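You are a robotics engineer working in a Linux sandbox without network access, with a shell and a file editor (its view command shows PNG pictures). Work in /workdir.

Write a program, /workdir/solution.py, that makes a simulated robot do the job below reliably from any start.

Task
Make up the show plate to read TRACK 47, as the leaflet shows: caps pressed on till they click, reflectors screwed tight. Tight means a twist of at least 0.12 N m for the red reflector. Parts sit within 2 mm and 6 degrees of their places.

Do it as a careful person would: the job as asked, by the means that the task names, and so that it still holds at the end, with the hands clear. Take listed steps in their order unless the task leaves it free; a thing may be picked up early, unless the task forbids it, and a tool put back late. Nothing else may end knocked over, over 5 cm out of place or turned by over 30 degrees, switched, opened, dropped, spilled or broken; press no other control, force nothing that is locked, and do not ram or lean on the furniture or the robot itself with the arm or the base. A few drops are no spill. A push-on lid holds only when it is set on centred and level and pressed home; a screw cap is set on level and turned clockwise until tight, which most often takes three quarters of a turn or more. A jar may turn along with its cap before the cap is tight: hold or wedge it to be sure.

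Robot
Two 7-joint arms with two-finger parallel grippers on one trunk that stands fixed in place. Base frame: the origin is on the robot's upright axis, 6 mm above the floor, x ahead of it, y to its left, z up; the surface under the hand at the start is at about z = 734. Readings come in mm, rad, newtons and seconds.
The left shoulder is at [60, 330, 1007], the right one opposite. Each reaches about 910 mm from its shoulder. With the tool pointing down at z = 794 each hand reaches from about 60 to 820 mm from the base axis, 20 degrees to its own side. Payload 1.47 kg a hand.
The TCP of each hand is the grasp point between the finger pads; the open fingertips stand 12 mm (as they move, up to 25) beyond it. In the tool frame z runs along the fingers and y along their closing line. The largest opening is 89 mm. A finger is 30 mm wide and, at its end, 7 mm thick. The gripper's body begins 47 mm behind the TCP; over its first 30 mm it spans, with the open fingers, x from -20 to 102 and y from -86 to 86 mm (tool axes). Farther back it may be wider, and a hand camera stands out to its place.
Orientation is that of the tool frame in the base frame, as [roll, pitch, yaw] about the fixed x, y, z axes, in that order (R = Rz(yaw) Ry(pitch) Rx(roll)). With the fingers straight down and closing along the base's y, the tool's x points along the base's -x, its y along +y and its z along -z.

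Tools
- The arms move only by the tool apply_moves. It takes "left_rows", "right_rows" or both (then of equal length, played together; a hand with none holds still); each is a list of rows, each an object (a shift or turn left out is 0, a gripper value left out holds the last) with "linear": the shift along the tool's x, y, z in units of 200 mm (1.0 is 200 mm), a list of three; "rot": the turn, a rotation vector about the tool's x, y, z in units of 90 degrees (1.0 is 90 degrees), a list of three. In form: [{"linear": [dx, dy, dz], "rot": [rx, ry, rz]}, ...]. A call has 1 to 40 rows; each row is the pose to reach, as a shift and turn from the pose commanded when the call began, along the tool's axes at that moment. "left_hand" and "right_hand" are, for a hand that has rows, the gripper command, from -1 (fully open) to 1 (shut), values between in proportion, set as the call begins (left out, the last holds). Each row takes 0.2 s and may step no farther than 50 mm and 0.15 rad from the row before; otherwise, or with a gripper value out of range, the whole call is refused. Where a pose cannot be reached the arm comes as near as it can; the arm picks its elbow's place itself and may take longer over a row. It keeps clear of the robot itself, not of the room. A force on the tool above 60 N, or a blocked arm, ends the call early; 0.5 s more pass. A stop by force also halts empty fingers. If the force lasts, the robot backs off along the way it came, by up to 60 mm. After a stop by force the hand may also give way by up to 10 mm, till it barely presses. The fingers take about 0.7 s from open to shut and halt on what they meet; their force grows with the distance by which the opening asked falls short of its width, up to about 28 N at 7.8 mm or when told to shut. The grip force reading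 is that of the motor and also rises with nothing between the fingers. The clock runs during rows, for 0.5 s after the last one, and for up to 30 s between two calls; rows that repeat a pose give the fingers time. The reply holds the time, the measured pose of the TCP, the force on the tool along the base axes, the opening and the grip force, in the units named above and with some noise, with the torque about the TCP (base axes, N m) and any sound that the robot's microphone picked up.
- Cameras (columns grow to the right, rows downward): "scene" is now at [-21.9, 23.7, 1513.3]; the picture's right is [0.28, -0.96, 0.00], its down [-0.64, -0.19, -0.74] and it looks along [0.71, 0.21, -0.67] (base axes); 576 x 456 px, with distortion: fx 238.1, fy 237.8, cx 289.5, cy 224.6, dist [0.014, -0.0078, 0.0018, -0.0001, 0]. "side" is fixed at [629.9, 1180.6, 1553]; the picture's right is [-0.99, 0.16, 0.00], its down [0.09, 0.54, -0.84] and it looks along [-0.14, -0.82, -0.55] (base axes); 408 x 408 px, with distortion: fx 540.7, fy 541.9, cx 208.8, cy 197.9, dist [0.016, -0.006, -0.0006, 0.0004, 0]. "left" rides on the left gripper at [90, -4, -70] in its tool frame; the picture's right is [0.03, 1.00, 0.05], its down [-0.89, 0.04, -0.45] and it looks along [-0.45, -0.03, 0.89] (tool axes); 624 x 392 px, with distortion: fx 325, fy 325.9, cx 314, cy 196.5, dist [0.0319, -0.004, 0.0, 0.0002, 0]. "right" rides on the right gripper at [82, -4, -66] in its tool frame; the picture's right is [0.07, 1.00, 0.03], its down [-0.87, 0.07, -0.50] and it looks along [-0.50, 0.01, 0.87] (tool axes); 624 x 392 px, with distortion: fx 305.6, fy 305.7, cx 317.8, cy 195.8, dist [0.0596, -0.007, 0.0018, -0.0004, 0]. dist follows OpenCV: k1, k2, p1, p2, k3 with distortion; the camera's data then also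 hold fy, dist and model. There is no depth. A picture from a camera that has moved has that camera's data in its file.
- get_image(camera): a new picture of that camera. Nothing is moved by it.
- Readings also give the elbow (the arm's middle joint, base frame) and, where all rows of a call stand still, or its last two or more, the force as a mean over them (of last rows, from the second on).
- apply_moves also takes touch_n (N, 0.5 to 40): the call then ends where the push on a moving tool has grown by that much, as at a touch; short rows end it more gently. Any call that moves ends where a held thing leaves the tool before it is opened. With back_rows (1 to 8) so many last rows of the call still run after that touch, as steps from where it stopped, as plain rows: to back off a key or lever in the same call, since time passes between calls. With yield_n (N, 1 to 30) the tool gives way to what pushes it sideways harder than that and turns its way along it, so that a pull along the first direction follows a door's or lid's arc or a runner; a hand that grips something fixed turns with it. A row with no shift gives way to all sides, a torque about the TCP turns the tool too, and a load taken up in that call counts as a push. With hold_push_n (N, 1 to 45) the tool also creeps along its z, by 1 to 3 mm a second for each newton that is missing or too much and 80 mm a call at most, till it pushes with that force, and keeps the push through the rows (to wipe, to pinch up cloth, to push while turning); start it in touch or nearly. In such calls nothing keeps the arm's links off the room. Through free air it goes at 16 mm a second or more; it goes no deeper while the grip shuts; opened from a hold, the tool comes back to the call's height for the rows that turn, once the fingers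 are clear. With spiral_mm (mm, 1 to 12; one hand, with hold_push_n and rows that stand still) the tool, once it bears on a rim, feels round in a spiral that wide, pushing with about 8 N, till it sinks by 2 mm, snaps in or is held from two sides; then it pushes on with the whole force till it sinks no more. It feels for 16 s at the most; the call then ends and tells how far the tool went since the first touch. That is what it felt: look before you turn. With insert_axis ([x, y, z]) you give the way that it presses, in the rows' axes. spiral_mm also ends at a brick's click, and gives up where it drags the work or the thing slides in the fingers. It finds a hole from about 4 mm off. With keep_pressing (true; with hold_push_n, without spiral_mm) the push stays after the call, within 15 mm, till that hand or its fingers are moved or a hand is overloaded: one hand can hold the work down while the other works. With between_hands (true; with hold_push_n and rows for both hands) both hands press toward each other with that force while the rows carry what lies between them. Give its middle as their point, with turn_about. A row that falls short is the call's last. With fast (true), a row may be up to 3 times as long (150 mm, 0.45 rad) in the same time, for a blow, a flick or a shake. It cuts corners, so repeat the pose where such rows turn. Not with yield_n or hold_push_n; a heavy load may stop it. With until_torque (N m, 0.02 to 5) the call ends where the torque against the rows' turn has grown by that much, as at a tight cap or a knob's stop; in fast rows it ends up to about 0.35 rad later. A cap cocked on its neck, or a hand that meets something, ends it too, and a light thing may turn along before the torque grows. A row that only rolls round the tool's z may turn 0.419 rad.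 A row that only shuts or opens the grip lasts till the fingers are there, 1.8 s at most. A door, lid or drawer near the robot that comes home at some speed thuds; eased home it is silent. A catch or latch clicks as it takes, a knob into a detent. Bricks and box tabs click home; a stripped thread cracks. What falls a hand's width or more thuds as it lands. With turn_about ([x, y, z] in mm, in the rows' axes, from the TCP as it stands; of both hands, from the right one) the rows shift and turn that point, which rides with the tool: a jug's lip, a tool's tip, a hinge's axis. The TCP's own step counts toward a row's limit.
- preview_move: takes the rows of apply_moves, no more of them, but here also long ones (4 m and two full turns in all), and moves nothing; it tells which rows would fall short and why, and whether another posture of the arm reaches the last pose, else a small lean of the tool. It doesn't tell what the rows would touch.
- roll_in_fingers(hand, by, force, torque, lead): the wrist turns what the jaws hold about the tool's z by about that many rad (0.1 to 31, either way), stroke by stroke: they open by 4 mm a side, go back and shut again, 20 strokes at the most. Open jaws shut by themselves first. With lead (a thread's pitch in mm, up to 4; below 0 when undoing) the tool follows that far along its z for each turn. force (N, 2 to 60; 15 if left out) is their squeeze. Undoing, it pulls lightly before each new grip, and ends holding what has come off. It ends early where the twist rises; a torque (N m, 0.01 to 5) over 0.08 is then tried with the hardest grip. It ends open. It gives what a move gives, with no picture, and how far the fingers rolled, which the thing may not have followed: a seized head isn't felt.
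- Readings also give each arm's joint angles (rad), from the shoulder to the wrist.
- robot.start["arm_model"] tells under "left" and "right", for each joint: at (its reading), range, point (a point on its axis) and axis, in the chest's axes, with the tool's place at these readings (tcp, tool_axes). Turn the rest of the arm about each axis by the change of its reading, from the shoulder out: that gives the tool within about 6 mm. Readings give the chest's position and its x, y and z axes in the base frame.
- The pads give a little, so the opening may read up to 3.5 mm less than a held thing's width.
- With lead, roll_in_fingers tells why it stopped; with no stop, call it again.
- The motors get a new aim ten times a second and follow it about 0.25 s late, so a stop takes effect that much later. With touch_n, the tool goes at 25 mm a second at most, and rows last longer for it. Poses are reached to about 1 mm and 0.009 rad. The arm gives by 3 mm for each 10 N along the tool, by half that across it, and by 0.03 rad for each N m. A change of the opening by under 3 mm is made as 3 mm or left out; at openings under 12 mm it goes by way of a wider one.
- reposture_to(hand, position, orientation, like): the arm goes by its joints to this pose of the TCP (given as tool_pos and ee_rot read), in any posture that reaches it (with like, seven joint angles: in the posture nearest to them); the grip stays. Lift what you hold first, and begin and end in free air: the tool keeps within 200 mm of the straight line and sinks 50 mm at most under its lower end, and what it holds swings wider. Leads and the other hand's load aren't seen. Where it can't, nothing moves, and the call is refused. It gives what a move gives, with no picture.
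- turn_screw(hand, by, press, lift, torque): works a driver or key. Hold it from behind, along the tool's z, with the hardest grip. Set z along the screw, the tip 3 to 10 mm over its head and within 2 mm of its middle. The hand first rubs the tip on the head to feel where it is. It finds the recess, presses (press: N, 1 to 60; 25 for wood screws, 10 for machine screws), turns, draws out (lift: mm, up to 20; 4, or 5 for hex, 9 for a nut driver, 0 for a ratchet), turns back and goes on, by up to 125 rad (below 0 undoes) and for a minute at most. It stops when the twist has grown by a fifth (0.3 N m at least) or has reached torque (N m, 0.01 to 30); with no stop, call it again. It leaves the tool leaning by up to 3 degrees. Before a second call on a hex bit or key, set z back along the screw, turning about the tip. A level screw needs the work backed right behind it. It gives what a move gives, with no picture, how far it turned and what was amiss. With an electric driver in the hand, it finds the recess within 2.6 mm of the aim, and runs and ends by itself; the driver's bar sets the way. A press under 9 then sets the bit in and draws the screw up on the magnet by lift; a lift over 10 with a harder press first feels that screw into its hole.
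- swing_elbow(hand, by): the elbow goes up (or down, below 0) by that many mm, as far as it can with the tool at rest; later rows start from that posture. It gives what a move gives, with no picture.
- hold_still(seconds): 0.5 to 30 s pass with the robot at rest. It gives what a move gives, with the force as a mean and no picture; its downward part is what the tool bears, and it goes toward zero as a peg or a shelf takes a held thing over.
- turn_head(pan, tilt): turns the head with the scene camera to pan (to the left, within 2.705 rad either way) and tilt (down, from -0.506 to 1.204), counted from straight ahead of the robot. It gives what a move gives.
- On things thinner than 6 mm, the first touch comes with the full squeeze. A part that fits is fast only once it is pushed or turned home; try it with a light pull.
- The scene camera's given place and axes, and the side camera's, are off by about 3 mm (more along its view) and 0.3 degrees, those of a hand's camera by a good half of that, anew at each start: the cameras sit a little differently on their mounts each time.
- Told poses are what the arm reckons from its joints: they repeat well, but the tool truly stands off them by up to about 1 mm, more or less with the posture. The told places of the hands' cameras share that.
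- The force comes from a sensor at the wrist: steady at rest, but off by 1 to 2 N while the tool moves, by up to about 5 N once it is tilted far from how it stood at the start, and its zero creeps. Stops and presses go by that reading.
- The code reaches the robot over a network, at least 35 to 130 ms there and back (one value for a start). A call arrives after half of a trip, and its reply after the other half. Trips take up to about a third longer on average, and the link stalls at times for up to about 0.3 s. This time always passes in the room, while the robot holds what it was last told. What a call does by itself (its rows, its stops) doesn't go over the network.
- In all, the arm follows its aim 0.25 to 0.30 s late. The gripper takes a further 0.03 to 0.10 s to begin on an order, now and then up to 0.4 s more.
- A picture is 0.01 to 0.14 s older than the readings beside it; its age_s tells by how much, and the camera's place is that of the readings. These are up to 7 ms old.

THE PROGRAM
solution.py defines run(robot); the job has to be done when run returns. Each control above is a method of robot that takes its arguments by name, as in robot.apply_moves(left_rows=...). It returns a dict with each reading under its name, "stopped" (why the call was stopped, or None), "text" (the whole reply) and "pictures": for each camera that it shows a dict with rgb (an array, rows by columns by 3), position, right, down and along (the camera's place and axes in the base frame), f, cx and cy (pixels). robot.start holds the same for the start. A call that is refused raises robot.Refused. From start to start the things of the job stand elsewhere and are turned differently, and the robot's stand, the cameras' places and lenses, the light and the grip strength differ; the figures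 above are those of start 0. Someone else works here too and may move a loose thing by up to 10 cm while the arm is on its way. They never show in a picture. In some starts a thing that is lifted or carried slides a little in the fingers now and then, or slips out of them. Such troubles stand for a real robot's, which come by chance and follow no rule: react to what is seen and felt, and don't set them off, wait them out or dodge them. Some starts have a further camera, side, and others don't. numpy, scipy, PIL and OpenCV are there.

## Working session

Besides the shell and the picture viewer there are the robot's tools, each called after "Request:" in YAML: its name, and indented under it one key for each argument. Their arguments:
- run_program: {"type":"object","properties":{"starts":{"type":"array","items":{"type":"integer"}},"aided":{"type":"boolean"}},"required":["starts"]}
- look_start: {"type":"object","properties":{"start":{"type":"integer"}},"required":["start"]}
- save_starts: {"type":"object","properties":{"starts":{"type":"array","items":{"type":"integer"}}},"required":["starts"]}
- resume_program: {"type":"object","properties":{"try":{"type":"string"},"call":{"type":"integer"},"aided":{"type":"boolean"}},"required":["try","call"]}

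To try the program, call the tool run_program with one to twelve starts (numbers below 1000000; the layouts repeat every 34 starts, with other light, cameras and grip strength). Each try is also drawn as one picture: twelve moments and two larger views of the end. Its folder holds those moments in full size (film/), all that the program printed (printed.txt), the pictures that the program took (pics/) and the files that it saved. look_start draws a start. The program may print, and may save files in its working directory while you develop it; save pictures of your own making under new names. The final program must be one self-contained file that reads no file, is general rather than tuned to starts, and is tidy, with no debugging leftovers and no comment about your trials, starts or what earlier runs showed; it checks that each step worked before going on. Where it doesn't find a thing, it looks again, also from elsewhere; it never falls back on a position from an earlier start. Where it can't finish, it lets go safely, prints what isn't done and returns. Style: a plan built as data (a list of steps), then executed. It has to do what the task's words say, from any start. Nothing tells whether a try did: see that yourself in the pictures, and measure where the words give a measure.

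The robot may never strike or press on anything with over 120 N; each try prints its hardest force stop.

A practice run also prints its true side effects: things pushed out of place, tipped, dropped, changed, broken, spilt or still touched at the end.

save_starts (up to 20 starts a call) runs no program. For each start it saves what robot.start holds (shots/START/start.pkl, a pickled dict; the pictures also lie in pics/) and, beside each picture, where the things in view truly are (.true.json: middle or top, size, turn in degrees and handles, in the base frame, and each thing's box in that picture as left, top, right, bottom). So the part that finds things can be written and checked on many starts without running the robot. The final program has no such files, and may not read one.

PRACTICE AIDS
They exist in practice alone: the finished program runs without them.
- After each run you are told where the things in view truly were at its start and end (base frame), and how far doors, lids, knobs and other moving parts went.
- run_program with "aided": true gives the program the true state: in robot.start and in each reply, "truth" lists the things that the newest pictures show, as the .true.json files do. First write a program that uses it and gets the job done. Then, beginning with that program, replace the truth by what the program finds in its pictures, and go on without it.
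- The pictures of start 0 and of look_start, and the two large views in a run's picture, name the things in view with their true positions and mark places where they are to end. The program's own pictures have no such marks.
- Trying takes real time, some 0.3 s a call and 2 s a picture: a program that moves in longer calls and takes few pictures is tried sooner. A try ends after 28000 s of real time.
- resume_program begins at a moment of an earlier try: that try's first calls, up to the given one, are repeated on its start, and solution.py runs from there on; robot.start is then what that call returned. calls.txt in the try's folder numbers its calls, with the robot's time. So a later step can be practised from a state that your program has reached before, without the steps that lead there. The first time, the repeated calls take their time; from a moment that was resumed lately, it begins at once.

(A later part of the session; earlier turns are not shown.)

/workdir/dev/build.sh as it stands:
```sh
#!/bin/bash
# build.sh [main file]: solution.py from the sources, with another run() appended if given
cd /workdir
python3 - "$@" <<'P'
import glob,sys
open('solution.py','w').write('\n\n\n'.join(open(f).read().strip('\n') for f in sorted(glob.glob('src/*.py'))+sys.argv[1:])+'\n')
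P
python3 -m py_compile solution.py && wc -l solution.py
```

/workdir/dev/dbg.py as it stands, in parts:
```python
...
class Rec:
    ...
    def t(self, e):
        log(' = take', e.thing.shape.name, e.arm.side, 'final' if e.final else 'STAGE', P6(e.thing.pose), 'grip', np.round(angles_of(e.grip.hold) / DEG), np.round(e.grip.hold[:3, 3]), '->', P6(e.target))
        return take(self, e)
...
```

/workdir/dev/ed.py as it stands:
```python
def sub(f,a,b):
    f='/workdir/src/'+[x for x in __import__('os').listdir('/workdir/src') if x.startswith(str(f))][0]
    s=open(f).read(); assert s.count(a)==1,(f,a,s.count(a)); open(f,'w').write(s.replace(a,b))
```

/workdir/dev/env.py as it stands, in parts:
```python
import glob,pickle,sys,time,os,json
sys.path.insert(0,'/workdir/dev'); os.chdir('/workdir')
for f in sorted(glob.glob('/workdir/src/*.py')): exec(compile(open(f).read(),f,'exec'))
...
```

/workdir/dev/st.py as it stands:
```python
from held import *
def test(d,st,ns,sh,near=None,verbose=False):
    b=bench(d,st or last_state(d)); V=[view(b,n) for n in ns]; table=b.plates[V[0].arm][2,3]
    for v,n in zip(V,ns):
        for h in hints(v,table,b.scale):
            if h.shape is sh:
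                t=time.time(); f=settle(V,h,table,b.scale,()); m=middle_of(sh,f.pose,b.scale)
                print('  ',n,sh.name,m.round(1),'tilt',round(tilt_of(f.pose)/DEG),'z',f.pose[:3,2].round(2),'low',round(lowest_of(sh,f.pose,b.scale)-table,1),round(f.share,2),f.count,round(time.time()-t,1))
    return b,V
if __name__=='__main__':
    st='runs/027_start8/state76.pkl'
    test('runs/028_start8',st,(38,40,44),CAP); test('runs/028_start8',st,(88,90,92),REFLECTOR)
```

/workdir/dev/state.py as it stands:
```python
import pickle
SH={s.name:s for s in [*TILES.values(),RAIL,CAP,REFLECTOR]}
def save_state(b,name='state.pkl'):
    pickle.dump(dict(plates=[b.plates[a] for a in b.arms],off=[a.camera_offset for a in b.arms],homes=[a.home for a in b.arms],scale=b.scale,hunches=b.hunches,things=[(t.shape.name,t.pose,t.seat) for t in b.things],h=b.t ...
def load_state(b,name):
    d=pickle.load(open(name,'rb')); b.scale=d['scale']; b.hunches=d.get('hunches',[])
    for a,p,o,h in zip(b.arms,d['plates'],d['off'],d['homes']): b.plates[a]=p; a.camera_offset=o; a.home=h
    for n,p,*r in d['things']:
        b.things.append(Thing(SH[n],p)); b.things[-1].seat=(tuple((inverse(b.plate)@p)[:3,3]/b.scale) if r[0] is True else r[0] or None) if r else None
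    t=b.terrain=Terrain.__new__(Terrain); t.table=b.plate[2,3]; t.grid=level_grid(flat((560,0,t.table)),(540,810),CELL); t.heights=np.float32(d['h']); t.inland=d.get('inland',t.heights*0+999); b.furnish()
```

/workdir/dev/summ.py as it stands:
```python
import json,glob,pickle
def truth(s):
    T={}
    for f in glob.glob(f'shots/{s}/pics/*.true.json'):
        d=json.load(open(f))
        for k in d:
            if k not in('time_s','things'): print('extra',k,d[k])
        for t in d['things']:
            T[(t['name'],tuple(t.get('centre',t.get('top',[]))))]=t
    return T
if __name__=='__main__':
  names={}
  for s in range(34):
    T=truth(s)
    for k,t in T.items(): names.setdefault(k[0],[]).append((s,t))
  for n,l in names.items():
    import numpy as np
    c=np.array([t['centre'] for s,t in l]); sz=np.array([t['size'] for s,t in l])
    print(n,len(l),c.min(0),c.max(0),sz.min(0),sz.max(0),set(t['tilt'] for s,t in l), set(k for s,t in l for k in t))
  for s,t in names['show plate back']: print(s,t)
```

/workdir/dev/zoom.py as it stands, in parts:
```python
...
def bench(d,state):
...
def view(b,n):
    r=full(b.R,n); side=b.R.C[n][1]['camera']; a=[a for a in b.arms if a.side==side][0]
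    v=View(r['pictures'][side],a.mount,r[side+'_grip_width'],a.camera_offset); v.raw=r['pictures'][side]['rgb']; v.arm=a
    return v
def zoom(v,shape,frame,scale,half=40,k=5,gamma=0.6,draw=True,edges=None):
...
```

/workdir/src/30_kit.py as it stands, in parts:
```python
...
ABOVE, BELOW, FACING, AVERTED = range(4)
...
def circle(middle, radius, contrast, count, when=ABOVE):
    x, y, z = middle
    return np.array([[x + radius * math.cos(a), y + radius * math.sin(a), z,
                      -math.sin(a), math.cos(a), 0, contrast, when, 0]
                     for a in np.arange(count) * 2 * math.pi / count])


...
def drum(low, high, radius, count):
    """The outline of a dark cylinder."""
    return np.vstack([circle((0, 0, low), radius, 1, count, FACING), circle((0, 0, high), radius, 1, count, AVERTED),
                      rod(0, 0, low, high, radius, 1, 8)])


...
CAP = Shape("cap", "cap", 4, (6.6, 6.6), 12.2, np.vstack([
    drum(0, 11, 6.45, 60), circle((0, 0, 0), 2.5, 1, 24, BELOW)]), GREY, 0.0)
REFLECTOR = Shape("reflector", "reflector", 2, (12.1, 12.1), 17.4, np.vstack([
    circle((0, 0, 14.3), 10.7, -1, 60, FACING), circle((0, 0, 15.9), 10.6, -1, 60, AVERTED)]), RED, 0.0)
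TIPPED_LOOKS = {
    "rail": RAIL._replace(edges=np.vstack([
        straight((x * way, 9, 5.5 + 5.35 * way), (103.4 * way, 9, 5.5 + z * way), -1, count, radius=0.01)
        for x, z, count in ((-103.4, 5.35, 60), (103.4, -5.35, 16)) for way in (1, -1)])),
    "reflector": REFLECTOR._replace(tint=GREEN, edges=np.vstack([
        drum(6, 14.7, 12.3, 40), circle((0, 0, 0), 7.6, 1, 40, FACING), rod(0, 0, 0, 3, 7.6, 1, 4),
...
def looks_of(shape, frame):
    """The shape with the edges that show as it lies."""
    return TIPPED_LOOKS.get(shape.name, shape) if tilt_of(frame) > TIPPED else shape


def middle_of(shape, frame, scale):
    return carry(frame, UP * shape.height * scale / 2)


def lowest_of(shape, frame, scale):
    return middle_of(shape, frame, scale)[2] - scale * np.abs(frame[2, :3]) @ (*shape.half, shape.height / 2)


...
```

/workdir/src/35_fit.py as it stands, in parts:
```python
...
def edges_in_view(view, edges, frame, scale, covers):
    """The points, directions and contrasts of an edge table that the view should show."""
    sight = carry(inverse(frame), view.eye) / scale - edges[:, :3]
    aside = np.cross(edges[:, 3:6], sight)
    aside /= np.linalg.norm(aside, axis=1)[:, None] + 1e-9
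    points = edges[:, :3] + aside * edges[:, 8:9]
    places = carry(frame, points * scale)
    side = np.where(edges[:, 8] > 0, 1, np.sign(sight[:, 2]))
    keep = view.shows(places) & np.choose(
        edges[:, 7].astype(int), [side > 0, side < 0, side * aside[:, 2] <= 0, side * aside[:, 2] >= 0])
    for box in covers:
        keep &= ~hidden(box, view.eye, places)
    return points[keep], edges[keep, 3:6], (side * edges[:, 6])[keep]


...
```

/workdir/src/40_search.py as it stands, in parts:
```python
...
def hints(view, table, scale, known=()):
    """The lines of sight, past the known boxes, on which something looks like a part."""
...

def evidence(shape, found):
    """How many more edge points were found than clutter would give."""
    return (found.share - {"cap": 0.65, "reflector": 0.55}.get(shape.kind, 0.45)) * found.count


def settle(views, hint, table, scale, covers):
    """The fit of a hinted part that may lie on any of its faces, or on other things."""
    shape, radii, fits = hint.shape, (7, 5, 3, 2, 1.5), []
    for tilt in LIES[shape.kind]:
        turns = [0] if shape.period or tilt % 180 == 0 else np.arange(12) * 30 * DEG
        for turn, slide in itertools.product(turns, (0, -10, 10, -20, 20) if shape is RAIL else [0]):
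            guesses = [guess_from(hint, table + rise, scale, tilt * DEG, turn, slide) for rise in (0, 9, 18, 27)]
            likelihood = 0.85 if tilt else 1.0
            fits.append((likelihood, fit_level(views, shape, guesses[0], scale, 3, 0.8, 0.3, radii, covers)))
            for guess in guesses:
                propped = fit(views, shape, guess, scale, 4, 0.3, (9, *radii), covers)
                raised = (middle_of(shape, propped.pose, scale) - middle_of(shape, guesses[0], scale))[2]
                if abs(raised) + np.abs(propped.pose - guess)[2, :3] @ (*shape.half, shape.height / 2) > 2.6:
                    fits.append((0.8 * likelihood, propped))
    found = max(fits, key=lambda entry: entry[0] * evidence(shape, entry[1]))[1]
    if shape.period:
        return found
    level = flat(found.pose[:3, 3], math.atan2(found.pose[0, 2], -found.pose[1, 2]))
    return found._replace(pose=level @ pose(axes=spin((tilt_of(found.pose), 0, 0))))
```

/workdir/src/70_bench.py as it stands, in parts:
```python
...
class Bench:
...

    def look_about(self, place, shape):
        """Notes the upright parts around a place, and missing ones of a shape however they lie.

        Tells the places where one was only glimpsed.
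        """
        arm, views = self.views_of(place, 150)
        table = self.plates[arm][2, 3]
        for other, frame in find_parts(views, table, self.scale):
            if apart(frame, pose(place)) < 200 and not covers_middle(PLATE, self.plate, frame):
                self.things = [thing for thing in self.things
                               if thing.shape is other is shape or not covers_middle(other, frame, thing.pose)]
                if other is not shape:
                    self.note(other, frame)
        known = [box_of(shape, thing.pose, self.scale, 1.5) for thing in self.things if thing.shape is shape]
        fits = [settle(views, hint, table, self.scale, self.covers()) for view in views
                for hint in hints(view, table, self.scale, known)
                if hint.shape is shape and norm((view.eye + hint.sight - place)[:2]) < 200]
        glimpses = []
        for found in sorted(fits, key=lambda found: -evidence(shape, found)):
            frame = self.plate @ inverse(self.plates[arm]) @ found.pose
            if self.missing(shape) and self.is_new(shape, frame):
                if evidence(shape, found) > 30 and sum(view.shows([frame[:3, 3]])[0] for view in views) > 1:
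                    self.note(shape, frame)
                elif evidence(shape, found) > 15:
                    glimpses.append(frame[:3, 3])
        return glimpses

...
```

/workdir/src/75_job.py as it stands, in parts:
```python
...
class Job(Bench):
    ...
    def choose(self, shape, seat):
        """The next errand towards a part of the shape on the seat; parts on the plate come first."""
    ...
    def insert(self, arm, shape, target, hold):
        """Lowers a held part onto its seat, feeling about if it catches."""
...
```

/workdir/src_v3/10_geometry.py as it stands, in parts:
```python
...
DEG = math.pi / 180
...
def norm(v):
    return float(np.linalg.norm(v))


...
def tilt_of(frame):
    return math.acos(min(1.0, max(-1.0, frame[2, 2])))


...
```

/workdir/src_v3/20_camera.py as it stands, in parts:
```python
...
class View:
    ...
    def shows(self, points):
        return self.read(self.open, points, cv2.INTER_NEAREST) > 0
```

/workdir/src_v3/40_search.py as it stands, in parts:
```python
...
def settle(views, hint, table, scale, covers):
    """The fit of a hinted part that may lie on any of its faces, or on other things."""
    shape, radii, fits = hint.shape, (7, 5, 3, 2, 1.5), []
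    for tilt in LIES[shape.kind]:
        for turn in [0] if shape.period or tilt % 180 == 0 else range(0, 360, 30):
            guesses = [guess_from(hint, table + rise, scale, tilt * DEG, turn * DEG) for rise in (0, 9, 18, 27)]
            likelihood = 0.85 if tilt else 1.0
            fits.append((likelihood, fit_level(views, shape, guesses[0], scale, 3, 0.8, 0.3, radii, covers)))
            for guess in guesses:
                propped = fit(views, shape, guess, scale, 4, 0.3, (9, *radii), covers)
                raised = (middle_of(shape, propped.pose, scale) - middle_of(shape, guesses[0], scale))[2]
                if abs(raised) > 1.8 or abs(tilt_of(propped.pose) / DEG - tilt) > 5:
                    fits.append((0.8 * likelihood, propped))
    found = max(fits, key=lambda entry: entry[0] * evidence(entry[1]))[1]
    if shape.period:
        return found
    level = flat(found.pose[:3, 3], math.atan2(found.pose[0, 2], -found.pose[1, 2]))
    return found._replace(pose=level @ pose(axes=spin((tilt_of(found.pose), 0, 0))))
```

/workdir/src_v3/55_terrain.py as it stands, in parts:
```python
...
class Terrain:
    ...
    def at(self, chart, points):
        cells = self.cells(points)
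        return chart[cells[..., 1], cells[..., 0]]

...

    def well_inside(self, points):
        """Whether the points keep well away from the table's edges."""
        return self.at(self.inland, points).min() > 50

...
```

```bash
cd /workdir && cat > /tmp/e.py <<'E'
import sys; sys.path.insert(0,'/workdir/dev')
from ed import *
sub(35,'''    aside = np.cross(edges[:, 3:6], sight)
    aside /= np.linalg.norm(aside, axis=1)[:, None] + 1e-9
''','''    aside = np.cross(edges[:, 3:6], sight / np.linalg.norm(sight, axis=1)[:, None])
    broadside = np.linalg.norm(aside, axis=1)
    aside /= broadside[:, None] + 1e-9
''')
sub(35,'''    keep = view.shows(places) & np.choose(''','''    keep = view.shows(places) & ((broadside > 0.6) | (edges[:, 8] > 0)) & np.choose(''')
E
python3 /tmp/e.py; cat > dev/t10.py <<'E'
from st import *
st='runs/027_start8/state76.pkl'
def best(d,ns,sh,near):
    b=bench(d,st); V=[view(b,n) for n in b.R.files if n>=ns][:3]; table=b.plates[V[0].arm][2,3]
    F=[settle(V,h,table,b.scale,()) for v in V for h in hints(v,table,b.scale) if h.shape is sh and norm((v.eye+h.sight)[:2]-near)<15]
    f=max(F,key=lambda f:evidence(sh,f)); print(round(f.share,2),f.count,round(tilt_of(f.pose)/DEG),round(evidence(sh,f)))
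    return np.hstack([zoom(v,looks_of(sh,f.pose),f.pose,b.scale,half=26,k=4) for v in V])
ims=[best('runs/028_start8',38,CAP,(482,8))]
TIPPED_LOOKS['cap']=CAP._replace(edges=np.vstack([drum(0,12,6.45,60),circle((0,0,0),2.5,1,24,BELOW)]))
best('runs/028_start8',38,CAP,(482,8))
TIPPED_LOOKS['cap']=CAP._replace(edges=drum(0,12,6.45,60))
ims.append(best('runs/028_start8',38,CAP,(482,8)))
ims.append(best('runs/028_start8',88,REFLECTOR,(425,-74)))
ims.append(best('runs/028_start8',88,REFLECTOR,(425,15)))
cv2.imwrite('dev/m1.png',np.vstack([np.hstack(ims[:2]),np.hstack(ims[2:])]))
E
python3 dev/t10.py
```

```text
0.78 187 90 24
0.66 173 90 2
0.71 159 90 10
0.71 196 90 31
0.69 131 180 18
```

View /workdir/dev/m1.png

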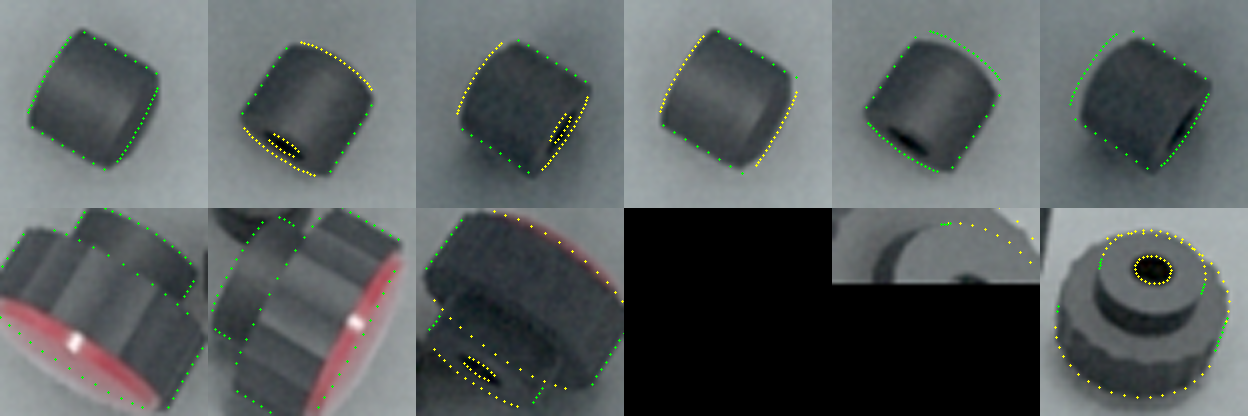

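```bash
cd /workdir && cp src_v3/35_fit.py /tmp/35.py && cat > /tmp/e.py <<'E'
import sys; sys.path.insert(0,'/workdir/dev')
from ed import *
sub(35,'''    aside = np.cross(edges[:, 3:6], sight / np.linalg.norm(sight, axis=1)[:, None])
    broadside = np.linalg.norm(aside, axis=1)
    aside /= broadside[:, None] + 1e-9
''','''    aside = np.cross(edges[:, 3:6], sight)
    aside /= np.linalg.norm(aside, axis=1)[:, None] + 1e-9
''')
sub(35,''' & ((broadside > 0.6) | (edges[:, 8] > 0))''','')
sub(40,'''def evidence(shape, found):
    """How many more edge points were found than clutter would give."""
    return (found.share - {"cap": 0.65, "reflector": 0.55}.get(shape.kind, 0.45)) * found.count
''','''def evidence(found, chance=0.4):
    """How many more edge points were found than chance would give."""
    return (found.share - chance) * found.count
''')
sub(40,'evidence(shape, entry[1])','evidence(entry[1])')
sub(70,'''    def look_about(''','''    def credit(self, shape, found):
        """The evidence for a part; away from the open table, other things may mimic a round one."""
        in_open = (self.terrain.room_at(middle_of(shape, found.pose, self.scale)) > 12
                   and lowest_of(shape, found.pose, self.scale) < self.terrain.table + 3)
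        return evidence(found) if in_open else evidence(found, {"cap": 0.65, "reflector": 0.55}.get(shape.kind, 0.45))

    def look_about(''')
sub(70,'-evidence(shape, found))','-self.credit(shape, found))')
sub(70,'if evidence(shape, found) > 30','if self.credit(shape, found) > 30')
sub(70,'elif evidence(shape, found) > 15','elif self.credit(shape, found) > 15')
sub(55,'''    def well_inside(''','''    def room_at(self, point):
        return self.at(self.room[0], point)

    def well_inside(''')
E
python3 /tmp/e.py; dev/R 036_start13 353 12 4
```

```text
1830 solution.py
```

Request:
resume_program:
  try: "036_start13"
  call: 353
  aided: true

```text
start 13: the program ran to its end; ended at 1014 s after 226 calls; force stops 0; side effects: none; picture: runs/037_start13/film.png
truly, at the start (base frame, mm): letter t tile middle [389.0, 126.0, 736.0], turned -150.0 degrees; letter r tile middle [634.0, 265.0, 736.0], turned -171.0 degrees; letter a tile middle [730.0, 430.0, 736.0], turned -14.0 degrees; letter c tile middle [476.0, 323.0, 736.0], turned -133.0 degrees; letter k tile middle [564.0, 452.0, 736.0], turned 170.0 degrees; figure four tile middle [733.0, 318.0, 736.0], turned 141.0 degrees; figure seven tile middle [410.0, 347.0, 736.0], turned 5.0 degrees; clamp rail middle [699.0, 75.0, 736.0], turned -84.0 degrees; clamp rail middle [590.0, -152.0, 736.0], turned 163.0 degrees; black push cap middle [781.0, -13.0, 737.0], turned 140.0 degrees; black push cap middle [744.0, -95.0, 737.0], turned 133.0 degrees; black push cap middle [532.0, -271.0, 737.0], turned -138.0 degrees; black push cap middle [671.0, -231.0, 737.0], turned -54.0 degrees; red reflector middle [454.0, 45.0, 740.0], turned -154.0 degrees; red reflector middle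 [472.0, -15.0, 740.0], turned 132.0 degrees; figure one tile middle [551.0, 297.0, 736.0], turned -75.0 degrees
truly, at the end (base frame, mm): letter t tile middle [616.0, 144.0, 743.0], turned -85.0 degrees; letter r tile middle [619.0, 116.0, 743.0], turned -85.0 degrees; letter a tile middle [622.0, 89.0, 743.0], turned -85.0 degrees; letter c tile middle [624.0, 61.0, 743.0], turned -85.0 degrees; letter k tile middle [626.0, 33.0, 743.0], turned -85.0 degrees; figure four tile middle [630.0, -4.0, 743.0], turned -85.0 degrees; figure seven tile middle [632.0, -31.0, 743.0], turned -85.0 degrees; clamp rail middle [593.0, 54.0, 746.0], turned -85.0 degrees; clamp rail middle [655.0, 59.0, 746.0], turned 95.0 degrees; black push cap middle [648.0, 135.0, 758.0], turned -122.0 degrees; black push cap middle [601.0, -23.0, 758.0], turned 48.0 degrees; red reflector middle [454.0, 45.0, 740.0], turned -154.0 degrees; red reflector middle [472.0, -15.0, 740.0], turned 132.0 degrees; figure one tile middle [551.0, 297.0, 736.0], turned -75.0 degrees; purple bolt pot middle [497.0, 497.0, 760.0], turned -64.0 degrees; letter p tile middle [610.0, 360.0, 736.0], turned -46.0 degrees
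Done: the plate reads TRACK 47.
```

```bash
cd /workdir && W=110 dev/E 037_start13 | head -8; python3 -c "
import sys; sys.path.insert(0,'dev')
from summ import truth
print([(k,t.get('centre')) for k,t in truth(13).items() if 'purple' in k[0]])"; dev/build.sh dev/state.py dev/dbg.py; rm -rf src_v3; cp -r src src_v3
```

```text
== cap (-78.15, 31.6, 20.3) call 2
 >look_about [780. -14. 732.]
 settle cap [622.43 -1.82 745.52] [108.2 0. 89.8] low 3.8 share 0.81/58
 = found []
 >look_about [781. -9. 732.]
 settle cap [624. -0.83 744.77] [88.7 0. 86.7] low 6.5 share 0.69/48
 = found []
 >look_about [632. -23. 731.]
[]
1824 solution.py
```

Request:
run_program:
  starts: [22,23,25,26,28,29,30,31,32,33]
  aided: true

```text
start 22: the program ran to its end; ended at 1210 s after 668 calls; force stops 0; side effects: none; picture: runs/038_start22/film.png
truly, at the start (base frame, mm): letter t tile middle [410.0, 99.0, 743.0], turned -125.0 degrees; letter r tile middle [734.0, -3.0, 743.0], turned 158.0 degrees; letter a tile middle [570.0, 235.0, 743.0], turned -173.0 degrees; letter c tile middle [747.0, 118.0, 743.0], turned -75.0 degrees; letter k tile middle [700.0, 299.0, 743.0], turned 134.0 degrees; figure four tile middle [861.0, 141.0, 743.0], turned 40.0 degrees; figure seven tile middle [581.0, 309.0, 743.0], turned 13.0 degrees; clamp rail middle [679.0, -142.0, 743.0], turned -100.0 degrees; clamp rail middle [713.0, -203.0, 743.0], turned -104.0 degrees; black push cap middle [665.0, -408.0, 744.0], turned -101.0 degrees; black push cap middle [398.0, -306.0, 744.0], turned -45.0 degrees; black push cap middle [550.0, -463.0, 744.0], turned -83.0 degrees; black push cap middle [553.0, -380.0, 744.0], turned 157.0 degrees; red reflector middle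 [476.0, -251.0, 747.0], turned -93.0 degrees; red reflector middle [746.0, -72.0, 747.0], turned -157.0 degrees; figure one tile middle [595.0, 134.0, 743.0], turned -60.0 degrees
truly, at the end (base frame, mm): letter t tile middle [604.0, -6.0, 750.0], turned -96.0 degrees; letter r tile middle [601.0, -35.0, 750.0], turned -96.0 degrees; letter a tile middle [597.0, -64.0, 750.0], turned -96.0 degrees; letter c tile middle [594.0, -92.0, 750.0], turned -96.0 degrees; letter k tile middle [591.0, -121.0, 750.0], turned -96.0 degrees; figure four tile middle [587.0, -160.0, 750.0], turned -96.0 degrees; figure seven tile middle [584.0, -189.0, 750.0], turned -96.0 degrees; clamp rail middle [626.0, -101.0, 753.0], turned -96.0 degrees; clamp rail middle [562.0, -94.0, 753.0], turned -96.0 degrees; red reflector middle [607.0, 25.0, 762.0], turned 75.0 degrees; red reflector middle [580.0, -219.0, 762.0], turned -124.0 degrees; purple bolt pot middle [577.0, 382.0, 765.0], turned -140.0 degrees; blue bolt pot middle [664.0, 362.0, 765.0], turned 103.0 degrees; gold bolt pot middle [587.0, 466.0, 765.0], turned -20.0 degrees; figure one tile middle [595.0, 134.0, 743.0], turned -60.0 degrees; red bolt pot middle [691.0, 469.0, 765.0], turned -49.0 degrees
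The tile T needs a closer look.
Done: the plate reads TRACK 47.

start 23: the program ran to its end; ended at 1151 s after 645 calls; force stops 0; side effects: none; picture: runs/038_start23/film.png
truly, at the start (base frame, mm): letter t tile middle [408.0, 27.0, 754.0], turned 22.0 degrees; letter r tile middle [742.0, 160.0, 754.0], turned 146.0 degrees; letter a tile middle [711.0, 68.0, 754.0], turned 24.0 degrees; letter c tile middle [672.0, 304.0, 754.0], turned -88.0 degrees; letter k tile middle [442.0, -48.0, 754.0], turned 63.0 degrees; figure four tile middle [476.0, 246.0, 754.0], turned 173.0 degrees; figure seven tile middle [795.0, 216.0, 754.0], turned 114.0 degrees; clamp rail middle [734.0, -119.0, 754.0], turned -108.0 degrees; clamp rail middle [809.0, -70.0, 754.0], turned -92.0 degrees; black push cap middle [751.0, -306.0, 755.0], turned -160.0 degrees; black push cap middle [532.0, -228.0, 755.0], turned -154.0 degrees; black push cap middle [606.0, -372.0, 755.0], turned 79.0 degrees; black push cap middle [770.0, -453.0, 755.0], turned -33.0 degrees; red reflector middle [474.0, -127.0, 757.0], turned 125.0 degrees; red reflector middle [753.0, -251.0, 757.0], turned -103.0 degrees; show plate back middle [629.0, -76.0, 764.0], turned -94.0 degrees
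truly, at the end (base frame, mm): letter t tile middle [636.0, 12.0, 760.0], turned -94.0 degrees; letter r tile middle [634.0, -16.0, 760.0], turned -94.0 degrees; letter a tile middle [632.0, -43.0, 760.0], turned -95.0 degrees; letter c tile middle [630.0, -71.0, 760.0], turned -94.0 degrees; letter k tile middle [628.0, -99.0, 760.0], turned -94.0 degrees; figure four tile middle [624.0, -136.0, 760.0], turned -95.0 degrees; figure seven tile middle [623.0, -164.0, 760.0], turned -94.0 degrees; clamp rail middle [660.0, -78.0, 764.0], turned -94.0 degrees; clamp rail middle [598.0, -74.0, 764.0], turned -95.0 degrees; black push cap middle [654.0, -155.0, 775.0], turned 151.0 degrees; black push cap middle [605.0, 3.0, 775.0], turned -113.0 degrees; black push cap middle [666.0, -2.0, 775.0], turned 120.0 degrees; black push cap middle [593.0, -150.0, 775.0], turned -128.0 degrees; red reflector middle [638.0, 41.0, 772.0], turned 131.0 degrees; red reflector middle [620.0, -193.0, 772.0], turned -97.0 degrees; purple bolt pot middle [570.0, 383.0, 776.0], turned -130.0 degrees
Done: the plate reads TRACK 47.

start 25: the program ran to its end; ended at 1389 s after 698 calls; force stops 0; side effects: none; picture: runs/038_start25/film.png
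truly, at the start (base frame, mm): letter t tile middle [872.0, 251.0, 754.0], turned -1.0 degrees; letter r tile middle [724.0, 116.0, 754.0], turned -55.0 degrees; letter a tile middle [448.0, 24.0, 754.0], turned 5.0 degrees; letter c tile middle [530.0, -93.0, 754.0], turned 21.0 degrees; letter k tile middle [774.0, 166.0, 754.0], turned 93.0 degrees; figure four tile middle [650.0, 170.0, 754.0], turned -72.0 degrees; figure seven tile middle [365.0, 216.0, 754.0], turned 179.0 degrees; clamp rail middle [741.0, -112.0, 754.0], turned -106.0 degrees; clamp rail middle [805.0, -70.0, 754.0], turned 94.0 degrees; black push cap middle [683.0, -232.0, 755.0], turned -158.0 degrees; black push cap middle [774.0, -280.0, 755.0], turned 159.0 degrees; black push cap middle [493.0, -196.0, 755.0], turned 155.0 degrees; black push cap middle [752.0, -405.0, 755.0], turned -152.0 degrees; red reflector middle [714.0, -325.0, 757.0], turned -177.0 degrees; red reflector middle [475.0, -31.0, 757.0], turned 119.0 degrees; figure one tile middle [540.0, 140.0, 754.0], turned -69.0 degrees
truly, at the end (base frame, mm): letter t tile middle [619.0, 20.0, 760.0], turned -84.0 degrees; letter r tile middle [621.0, -7.0, 760.0], turned -84.0 degrees; letter a tile middle [624.0, -33.0, 760.0], turned -84.0 degrees; letter c tile middle [627.0, -60.0, 760.0], turned -84.0 degrees; letter k tile middle [629.0, -87.0, 760.0], turned -84.0 degrees; figure four tile middle [633.0, -123.0, 760.0], turned -85.0 degrees; figure seven tile middle [636.0, -150.0, 760.0], turned -84.0 degrees; clamp rail middle [657.0, -62.0, 763.0], turned -84.0 degrees; clamp rail middle [597.0, -67.0, 763.0], turned 96.0 degrees; red reflector middle [638.0, -178.0, 771.0], turned 2.0 degrees; red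 reflector middle [616.0, 49.0, 771.0], turned -63.0 degrees; blue bolt pot middle [566.0, 370.0, 776.0], turned 140.0 degrees; purple bolt pot middle [510.0, 420.0, 776.0], turned -141.0 degrees; letter p tile middle [605.0, 310.0, 754.0], turned -109.0 degrees; figure one tile middle [540.0, 140.0, 754.0], turned -69.0 degrees; gold bolt pot middle [491.0, 497.0, 776.0], turned 49.0 degrees
Done: the plate reads TRACK 47.

start 26: the program ran to its end; ended at 1202 s after 662 calls; force stops 0; side effects: none; picture: runs/038_start26/film.png
truly, at the start (base frame, mm): letter t tile middle [503.0, 291.0, 748.0], turned -89.0 degrees; letter r tile middle [716.0, 28.0, 748.0], turned -91.0 degrees; letter a tile middle [628.0, 191.0, 748.0], turned -141.0 degrees; letter c tile middle [472.0, -42.0, 748.0], turned -57.0 degrees; letter k tile middle [459.0, 17.0, 748.0], turned -107.0 degrees; figure four tile middle [711.0, 235.0, 748.0], turned -139.0 degrees; figure seven tile middle [701.0, 90.0, 748.0], turned -76.0 degrees; clamp rail middle [827.0, -403.0, 748.0], turned -32.0 degrees; clamp rail middle [777.0, 73.0, 748.0], turned -73.0 degrees; black push cap middle [772.0, -92.0, 749.0], turned -19.0 degrees; black push cap middle [723.0, -103.0, 749.0], turned 171.0 degrees; black push cap middle [698.0, -51.0, 749.0], turned 29.0 degrees; black push cap middle [683.0, -264.0, 749.0], turned -127.0 degrees; red reflector middle [573.0, -289.0, 751.0], turned -146.0 degrees; red reflector middle [496.0, -331.0, 751.0], turned 61.0 degrees; figure one tile middle [508.0, 197.0, 748.0], turned -40.0 degrees
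truly, at the end (base frame, mm): letter t tile middle [615.0, 23.0, 755.0], turned -84.0 degrees; letter r tile middle [618.0, -6.0, 755.0], turned -84.0 degrees; letter a tile middle [621.0, -34.0, 755.0], turned -84.0 degrees; letter c tile middle [624.0, -63.0, 755.0], turned -84.0 degrees; letter k tile middle [626.0, -92.0, 755.0], turned -84.0 degrees; figure four tile middle [630.0, -131.0, 755.0], turned -84.0 degrees; figure seven tile middle [633.0, -160.0, 755.0], turned -84.0 degrees; clamp rail middle [592.0, -72.0, 758.0], turned -84.0 degrees; clamp rail middle [656.0, -65.0, 758.0], turned -84.0 degrees; black push cap middle [600.0, -151.0, 770.0], turned -102.0 degrees; black push cap middle [647.0, 14.0, 770.0], turned 177.0 degrees; black push cap middle [664.0, -145.0, 770.0], turned 35.0 degrees; black push cap middle [584.0, 8.0, 770.0], turned -120.0 degrees; red reflector middle [637.0, -191.0, 766.0], turned -166.0 degrees; red reflector middle [611.0, 54.0, 766.0], turned 87.0 degrees; purple bolt pot middle [530.0, 352.0, 772.0], turned -83.0 degrees
Done: the plate reads TRACK 47.

start 28: the program ran to its end; ended at 1199 s after 641 calls; force stops 0; side effects: none; picture: runs/038_start28/film.png
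truly, at the start (base frame, mm): letter t tile middle [442.0, -84.0, 741.0], turned 179.0 degrees; letter r tile middle [742.0, 55.0, 741.0], turned -10.0 degrees; letter a tile middle [582.0, 213.0, 741.0], turned 30.0 degrees; letter c tile middle [694.0, 232.0, 741.0], turned 76.0 degrees; letter k tile middle [453.0, 48.0, 741.0], turned 37.0 degrees; figure four tile middle [740.0, -30.0, 741.0], turned -139.0 degrees; figure seven tile middle [647.0, 56.0, 741.0], turned -35.0 degrees; clamp rail middle [700.0, -522.0, 742.0], turned 131.0 degrees; clamp rail middle [496.0, -248.0, 742.0], turned -85.0 degrees; black push cap middle [725.0, -262.0, 742.0], turned -91.0 degrees; black push cap middle [473.0, -411.0, 742.0], turned 154.0 degrees; black push cap middle [692.0, -340.0, 742.0], turned 116.0 degrees; black push cap middle [445.0, -176.0, 742.0], turned -89.0 degrees; red reflector middle [780.0, -113.0, 745.0], turned 165.0 degrees; red reflector middle [764.0, -332.0, 745.0], turned 57.0 degrees; show plate back middle [610.0, -177.0, 752.0], turned -85.0 degrees
truly, at the end (base frame, mm): letter t tile middle [603.0, -88.0, 748.0], turned -86.0 degrees; letter r tile middle [605.0, -116.0, 748.0], turned -86.0 degrees; letter a tile middle [607.0, -144.0, 748.0], turned -86.0 degrees; letter c tile middle [610.0, -172.0, 748.0], turned -86.0 degrees; letter k tile middle [612.0, -201.0, 748.0], turned -86.0 degrees; figure four tile middle [614.0, -239.0, 748.0], turned -86.0 degrees; figure seven tile middle [617.0, -267.0, 748.0], turned -86.0 degrees; clamp rail middle [579.0, -179.0, 751.0], turned 94.0 degrees; clamp rail middle [641.0, -175.0, 751.0], turned -86.0 degrees; black push cap middle [573.0, -101.0, 763.0], turned -87.0 degrees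; black push cap middle [647.0, -252.0, 763.0], turned 158.0 degrees; black push cap middle [585.0, -257.0, 763.0], turned 165.0 degrees; black push cap middle [635.0, -97.0, 763.0], turned -86.0 degrees; red reflector middle [619.0, -297.0, 760.0], turned 145.0 degrees; red reflector middle [601.0, -57.0, 760.0], turned 171.0 degrees; purple bolt pot middle [492.0, 306.0, 766.0], turned -156.0 degrees
Done: the plate reads TRACK 47.

start 29: the program ran to its end; ended at 1154 s after 626 calls; force stops 0; side effects: none; picture: runs/038_start29/film.png
truly, at the start (base frame, mm): letter t tile middle [625.0, 228.0, 739.0], turned -34.0 degrees; letter r tile middle [609.0, 360.0, 739.0], turned -133.0 degrees; letter a tile middle [431.0, 86.0, 739.0], turned 139.0 degrees; letter c tile middle [718.0, 346.0, 739.0], turned -99.0 degrees; letter k tile middle [404.0, 333.0, 739.0], turned -159.0 degrees; figure four tile middle [478.0, 36.0, 739.0], turned -155.0 degrees; figure seven tile middle [740.0, 143.0, 739.0], turned 133.0 degrees; clamp rail middle [685.0, 27.0, 739.0], turned 105.0 degrees; clamp rail middle [778.0, -59.0, 739.0], turned -88.0 degrees; black push cap middle [405.0, -141.0, 739.0], turned -143.0 degrees; black push cap middle [585.0, -240.0, 739.0], turned -8.0 degrees; black push cap middle [759.0, -246.0, 739.0], turned -77.0 degrees; black push cap middle [573.0, -306.0, 739.0], turned 60.0 degrees; red reflector middle [412.0, -96.0, 742.0], turned 97.0 degrees; red reflector middle [687.0, -170.0, 742.0], turned -2.0 degrees; figure one tile middle [562.0, 184.0, 739.0], turned -111.0 degrees
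truly, at the end (base frame, mm): letter t tile middle [594.0, 55.0, 745.0], turned -90.0 degrees; letter r tile middle [594.0, 26.0, 745.0], turned -91.0 degrees; letter a tile middle [593.0, -2.0, 745.0], turned -90.0 degrees; letter c tile middle [593.0, -30.0, 745.0], turned -91.0 degrees; letter k tile middle [593.0, -58.0, 745.0], turned -90.0 degrees; figure four tile middle [593.0, -96.0, 745.0], turned -91.0 degrees; figure seven tile middle [592.0, -124.0, 745.0], turned -91.0 degrees; clamp rail middle [624.0, -35.0, 748.0], turned 89.0 degrees; clamp rail middle [562.0, -34.0, 748.0], turned 89.0 degrees; black push cap middle [561.0, -112.0, 760.0], turned 172.0 degrees; black push cap middle [563.0, 43.0, 760.0], turned 37.0 degrees; black push cap middle [624.0, -113.0, 760.0], turned -32.0 degrees; black push cap middle [625.0, 43.0, 760.0], turned 105.0 degrees; red reflector middle [594.0, 85.0, 757.0], turned 109.0 degrees; red reflector middle [592.0, -155.0, 757.0], turned 12.0 degrees; purple bolt pot middle [540.0, 452.0, 762.0], turned -110.0 degrees
Once more, since the reflector has moved.
Done: the plate reads TRACK 47.

start 30: the program ran to its end; ended at 694 s after 329 calls; force stops 0; side effects: none; picture: runs/038_start30/film.png
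truly, at the start (base frame, mm): letter t tile middle [626.0, 436.0, 751.0], turned 97.0 degrees; letter r tile middle [339.0, 321.0, 751.0], turned -89.0 degrees; letter a tile middle [759.0, 358.0, 751.0], turned 23.0 degrees; letter c tile middle [709.0, 316.0, 751.0], turned -168.0 degrees; letter k tile middle [418.0, 290.0, 751.0], turned -64.0 degrees; figure four tile middle [518.0, 193.0, 751.0], turned 113.0 degrees; figure seven tile middle [716.0, 407.0, 751.0], turned 138.0 degrees; clamp rail middle [691.0, 146.0, 751.0], turned 102.0 degrees; clamp rail middle [809.0, 23.0, 751.0], turned -93.0 degrees; black push cap middle [455.0, -192.0, 752.0], turned -33.0 degrees; black push cap middle [493.0, 151.0, 752.0], turned 130.0 degrees; black push cap middle [545.0, -134.0, 752.0], turned -2.0 degrees; red reflector middle [685.0, -200.0, 754.0], turned 31.0 degrees; red reflector middle [429.0, 67.0, 754.0], turned 57.0 degrees; figure one tile middle [580.0, 271.0, 751.0], turned -110.0 degrees; purple bolt pot middle [505.0, 506.0, 774.0], turned -158.0 degrees
truly, at the end (base frame, mm): letter t tile middle [608.0, 140.0, 757.0], turned -85.0 degrees; letter r tile middle [610.0, 112.0, 757.0], turned -85.0 degrees; letter a tile middle [723.0, 191.0, 751.0], turned 132.0 degrees; letter c tile middle [709.0, 316.0, 751.0], turned -168.0 degrees; letter k tile middle [418.0, 290.0, 751.0], turned -64.0 degrees; figure four tile middle [518.0, 193.0, 751.0], turned 113.0 degrees; figure seven tile middle [716.0, 407.0, 751.0], turned 138.0 degrees; clamp rail middle [691.0, 146.0, 751.0], turned 102.0 degrees; clamp rail middle [809.0, 23.0, 751.0], turned -93.0 degrees; black push cap middle [742.0, -262.0, 752.0], turned 77.0 degrees; black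 push cap middle [493.0, 151.0, 752.0], turned 130.0 degrees; black push cap middle [545.0, -134.0, 752.0], turned -2.0 degrees; red reflector middle [685.0, -200.0, 754.0], turned 31.0 degrees; red reflector middle [429.0, 67.0, 754.0], turned 57.0 degrees; figure one tile middle [580.0, 271.0, 751.0], turned -110.0 degrees; letter p tile middle [612.0, 349.0, 751.0], turned -115.0 degrees
Once more, since the tile R has moved.
Once more, since the right hand was held up: out of reach.
Once more, since the part slipped from the left hand.
Stopped, since no tile A is to be seen. Not done: lay tile A in its pocket; lay tile C in its pocket; lay tile K in its pocket; lay tile 4 in its pocket; lay tile 7 in its pocket; check the tiles; lay the top clamp rail over its pins; lay the bottom clamp rail over its pins; check the rails; press the top left cap on; press the bottom left cap on; press the top right cap on; press the bottom right cap on; screw the left reflector tight; screw the right reflector tight.

start 31: the program ran to its end; ended at 1250 s after 712 calls; force stops 0; side effects: none; picture: runs/038_start31/film.png
truly, at the start (base frame, mm): letter t tile middle [664.0, 251.0, 736.0], turned -28.0 degrees; letter r tile middle [490.0, -51.0, 736.0], turned -96.0 degrees; letter a tile middle [840.0, 289.0, 736.0], turned -4.0 degrees; letter c tile middle [490.0, 145.0, 736.0], turned -147.0 degrees; letter k tile middle [494.0, 303.0, 736.0], turned 146.0 degrees; figure four tile middle [663.0, 368.0, 736.0], turned -103.0 degrees; figure seven tile middle [737.0, 264.0, 736.0], turned 140.0 degrees; clamp rail middle [716.0, -3.0, 736.0], turned -71.0 degrees; clamp rail middle [774.0, -42.0, 736.0], turned -76.0 degrees; black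 push cap middle [709.0, -165.0, 736.0], turned 13.0 degrees; black push cap middle [699.0, -320.0, 736.0], turned -23.0 degrees; black push cap middle [483.0, -1.0, 736.0], turned -14.0 degrees; black push cap middle [640.0, -223.0, 736.0], turned -67.0 degrees; red reflector middle [437.0, -161.0, 739.0], turned 81.0 degrees; red reflector middle [456.0, -255.0, 739.0], turned -59.0 degrees; letter p tile middle [587.0, 324.0, 736.0], turned -114.0 degrees
truly, at the end (base frame, mm): letter t tile middle [602.0, 83.0, 742.0], turned -87.0 degrees; letter r tile middle [603.0, 55.0, 742.0], turned -87.0 degrees; letter a tile middle [605.0, 28.0, 742.0], turned -87.0 degrees; letter c tile middle [606.0, 2.0, 742.0], turned -87.0 degrees; letter k tile middle [608.0, -25.0, 742.0], turned -87.0 degrees; figure four tile middle [610.0, -62.0, 742.0], turned -87.0 degrees; figure seven tile middle [611.0, -89.0, 742.0], turned -87.0 degrees; clamp rail middle [637.0, -2.0, 745.0], turned -87.0 degrees; clamp rail middle [577.0, -5.0, 745.0], turned -87.0 degrees; black push cap middle [581.0, -80.0, 757.0], turned 17.0 degrees; black push cap middle [572.0, 70.0, 757.0], turned 25.0 degrees; black push cap middle [632.0, 73.0, 757.0], turned -11.0 degrees; black push cap middle [641.0, -76.0, 757.0], turned -63.0 degrees; red reflector middle [600.0, 112.0, 753.0], turned -139.0 degrees; red reflector middle [613.0, -118.0, 753.0], turned 171.0 degrees; letter p tile middle [587.0, 324.0, 736.0], turned -114.0 degrees
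Once more, since the cap has moved.
Done: the plate reads TRACK 47.

start 32: the program ran to its end; ended at 291 s after 172 calls; force stops 0; side effects: none; picture: runs/038_start32/film.png
truly, at the start (base frame, mm): letter t tile middle [406.0, 74.0, 741.0], turned 65.0 degrees; letter r tile middle [638.0, 184.0, 741.0], turned 84.0 degrees; letter a tile middle [712.0, 7.0, 741.0], turned 67.0 degrees; letter c tile middle [876.0, 259.0, 741.0], turned 57.0 degrees; letter k tile middle [772.0, 303.0, 741.0], turned -29.0 degrees; figure four tile middle [706.0, -174.0, 741.0], turned -173.0 degrees; figure seven tile middle [454.0, 208.0, 741.0], turned -171.0 degrees; clamp rail middle [448.0, -25.0, 742.0], turned -108.0 degrees; clamp rail middle [772.0, -49.0, 742.0], turned -83.0 degrees; black push cap middle [507.0, -176.0, 742.0], turned -21.0 degrees; black push cap middle [643.0, -339.0, 742.0], turned 0.0 degrees; black push cap middle [652.0, -196.0, 742.0], turned 49.0 degrees; red reflector middle [558.0, -347.0, 745.0], turned 73.0 degrees; red reflector middle [758.0, -256.0, 745.0], turned 105.0 degrees; figure one tile middle [532.0, 217.0, 741.0], turned -141.0 degrees; purple bolt pot middle [534.0, 393.0, 768.0], turned -70.0 degrees
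truly, at the end (base frame, mm): letter t tile middle [597.0, 39.0, 748.0], turned -91.0 degrees; letter r tile middle [597.0, 11.0, 748.0], turned -91.0 degrees; letter a tile middle [596.0, -17.0, 748.0], turned -91.0 degrees; letter c tile middle [876.0, 259.0, 741.0], turned 57.0 degrees; letter k tile middle [772.0, 303.0, 741.0], turned -29.0 degrees; figure four tile middle [706.0, -174.0, 741.0], turned -173.0 degrees; figure seven tile middle [454.0, 208.0, 741.0], turned -171.0 degrees; clamp rail middle [448.0, -25.0, 742.0], turned -108.0 degrees; clamp rail middle [772.0, -49.0, 742.0], turned -83.0 degrees; black push cap middle [643.0, -339.0, 742.0], turned 0.0 degrees; black push cap middle [695.0, -379.0, 742.0], turned 128.0 degrees; red reflector middle [558.0, -347.0, 745.0], turned 73.0 degrees; red reflector middle [758.0, -256.0, 745.0], turned 105.0 degrees; purple bolt pot middle [534.0, 393.0, 768.0], turned -70.0 degrees; blue bolt pot middle [617.0, 376.0, 768.0], turned 120.0 degrees; figure one tile middle [532.0, 217.0, 741.0], turned -141.0 degrees
Stopped, since neither hand can get at the tile C. Not done: lay tile C in its pocket; lay tile K in its pocket; lay tile 4 in its pocket; lay tile 7 in its pocket; check the tiles; lay the top clamp rail over its pins; lay the bottom clamp rail over its pins; check the rails; press the top left cap on; press the bottom left cap on; press the top right cap on; press the bottom right cap on; screw the left reflector tight; screw the right reflector tight.

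start 33: the program ran to its end; ended at 1144 s after 631 calls; force stops 0; side effects: none; picture: runs/038_start33/film.png
truly, at the start (base frame, mm): letter t tile middle [484.0, 116.0, 752.0], turned -45.0 degrees; letter r tile middle [830.0, 275.0, 752.0], turned -159.0 degrees; letter a tile middle [749.0, 46.0, 752.0], turned -46.0 degrees; letter c tile middle [573.0, 117.0, 752.0], turned -87.0 degrees; letter k tile middle [868.0, 150.0, 752.0], turned 75.0 degrees; figure four tile middle [700.0, 176.0, 752.0], turned 122.0 degrees; figure seven tile middle [495.0, -92.0, 752.0], turned -16.0 degrees; clamp rail middle [726.0, -189.0, 753.0], turned 86.0 degrees; clamp rail middle [777.0, -116.0, 753.0], turned -90.0 degrees; black push cap middle [641.0, -321.0, 753.0], turned 167.0 degrees; black push cap middle [619.0, -495.0, 753.0], turned -78.0 degrees; black push cap middle [698.0, -327.0, 753.0], turned 83.0 degrees; black push cap middle [426.0, -288.0, 753.0], turned 145.0 degrees; red reflector middle [635.0, -370.0, 756.0], turned 158.0 degrees; red reflector middle [573.0, -384.0, 756.0], turned 136.0 degrees; gold bolt pot middle [605.0, 490.0, 774.0], turned -19.0 degrees
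truly, at the end (base frame, mm): letter t tile middle [644.0, 11.0, 759.0], turned -96.0 degrees; letter r tile middle [641.0, -18.0, 759.0], turned -96.0 degrees; letter a tile middle [638.0, -46.0, 759.0], turned -96.0 degrees; letter c tile middle [635.0, -74.0, 759.0], turned -96.0 degrees; letter k tile middle [632.0, -103.0, 759.0], turned -96.0 degrees; figure four tile middle [628.0, -141.0, 759.0], turned -96.0 degrees; figure seven tile middle [625.0, -169.0, 759.0], turned -96.0 degrees; clamp rail middle [666.0, -82.0, 763.0], turned 84.0 degrees; clamp rail middle [603.0, -76.0, 763.0], turned -96.0 degrees; black push cap middle [657.0, -161.0, 775.0], turned 116.0 degrees; black push cap middle [674.0, -4.0, 775.0], turned 122.0 degrees; red reflector middle [621.0, -200.0, 771.0], turned 75.0 degrees; red reflector middle [647.0, 41.0, 771.0], turned 52.0 degrees; purple bolt pot middle [609.0, 413.0, 774.0], turned -99.0 degrees; figure one tile middle [590.0, 192.0, 752.0], turned -84.0 degrees; blue bolt pot middle [672.0, 385.0, 774.0], turned 102.0 degrees
Once more, since the reflector has slid in the fingers.
Done: the plate reads TRACK 47.
```

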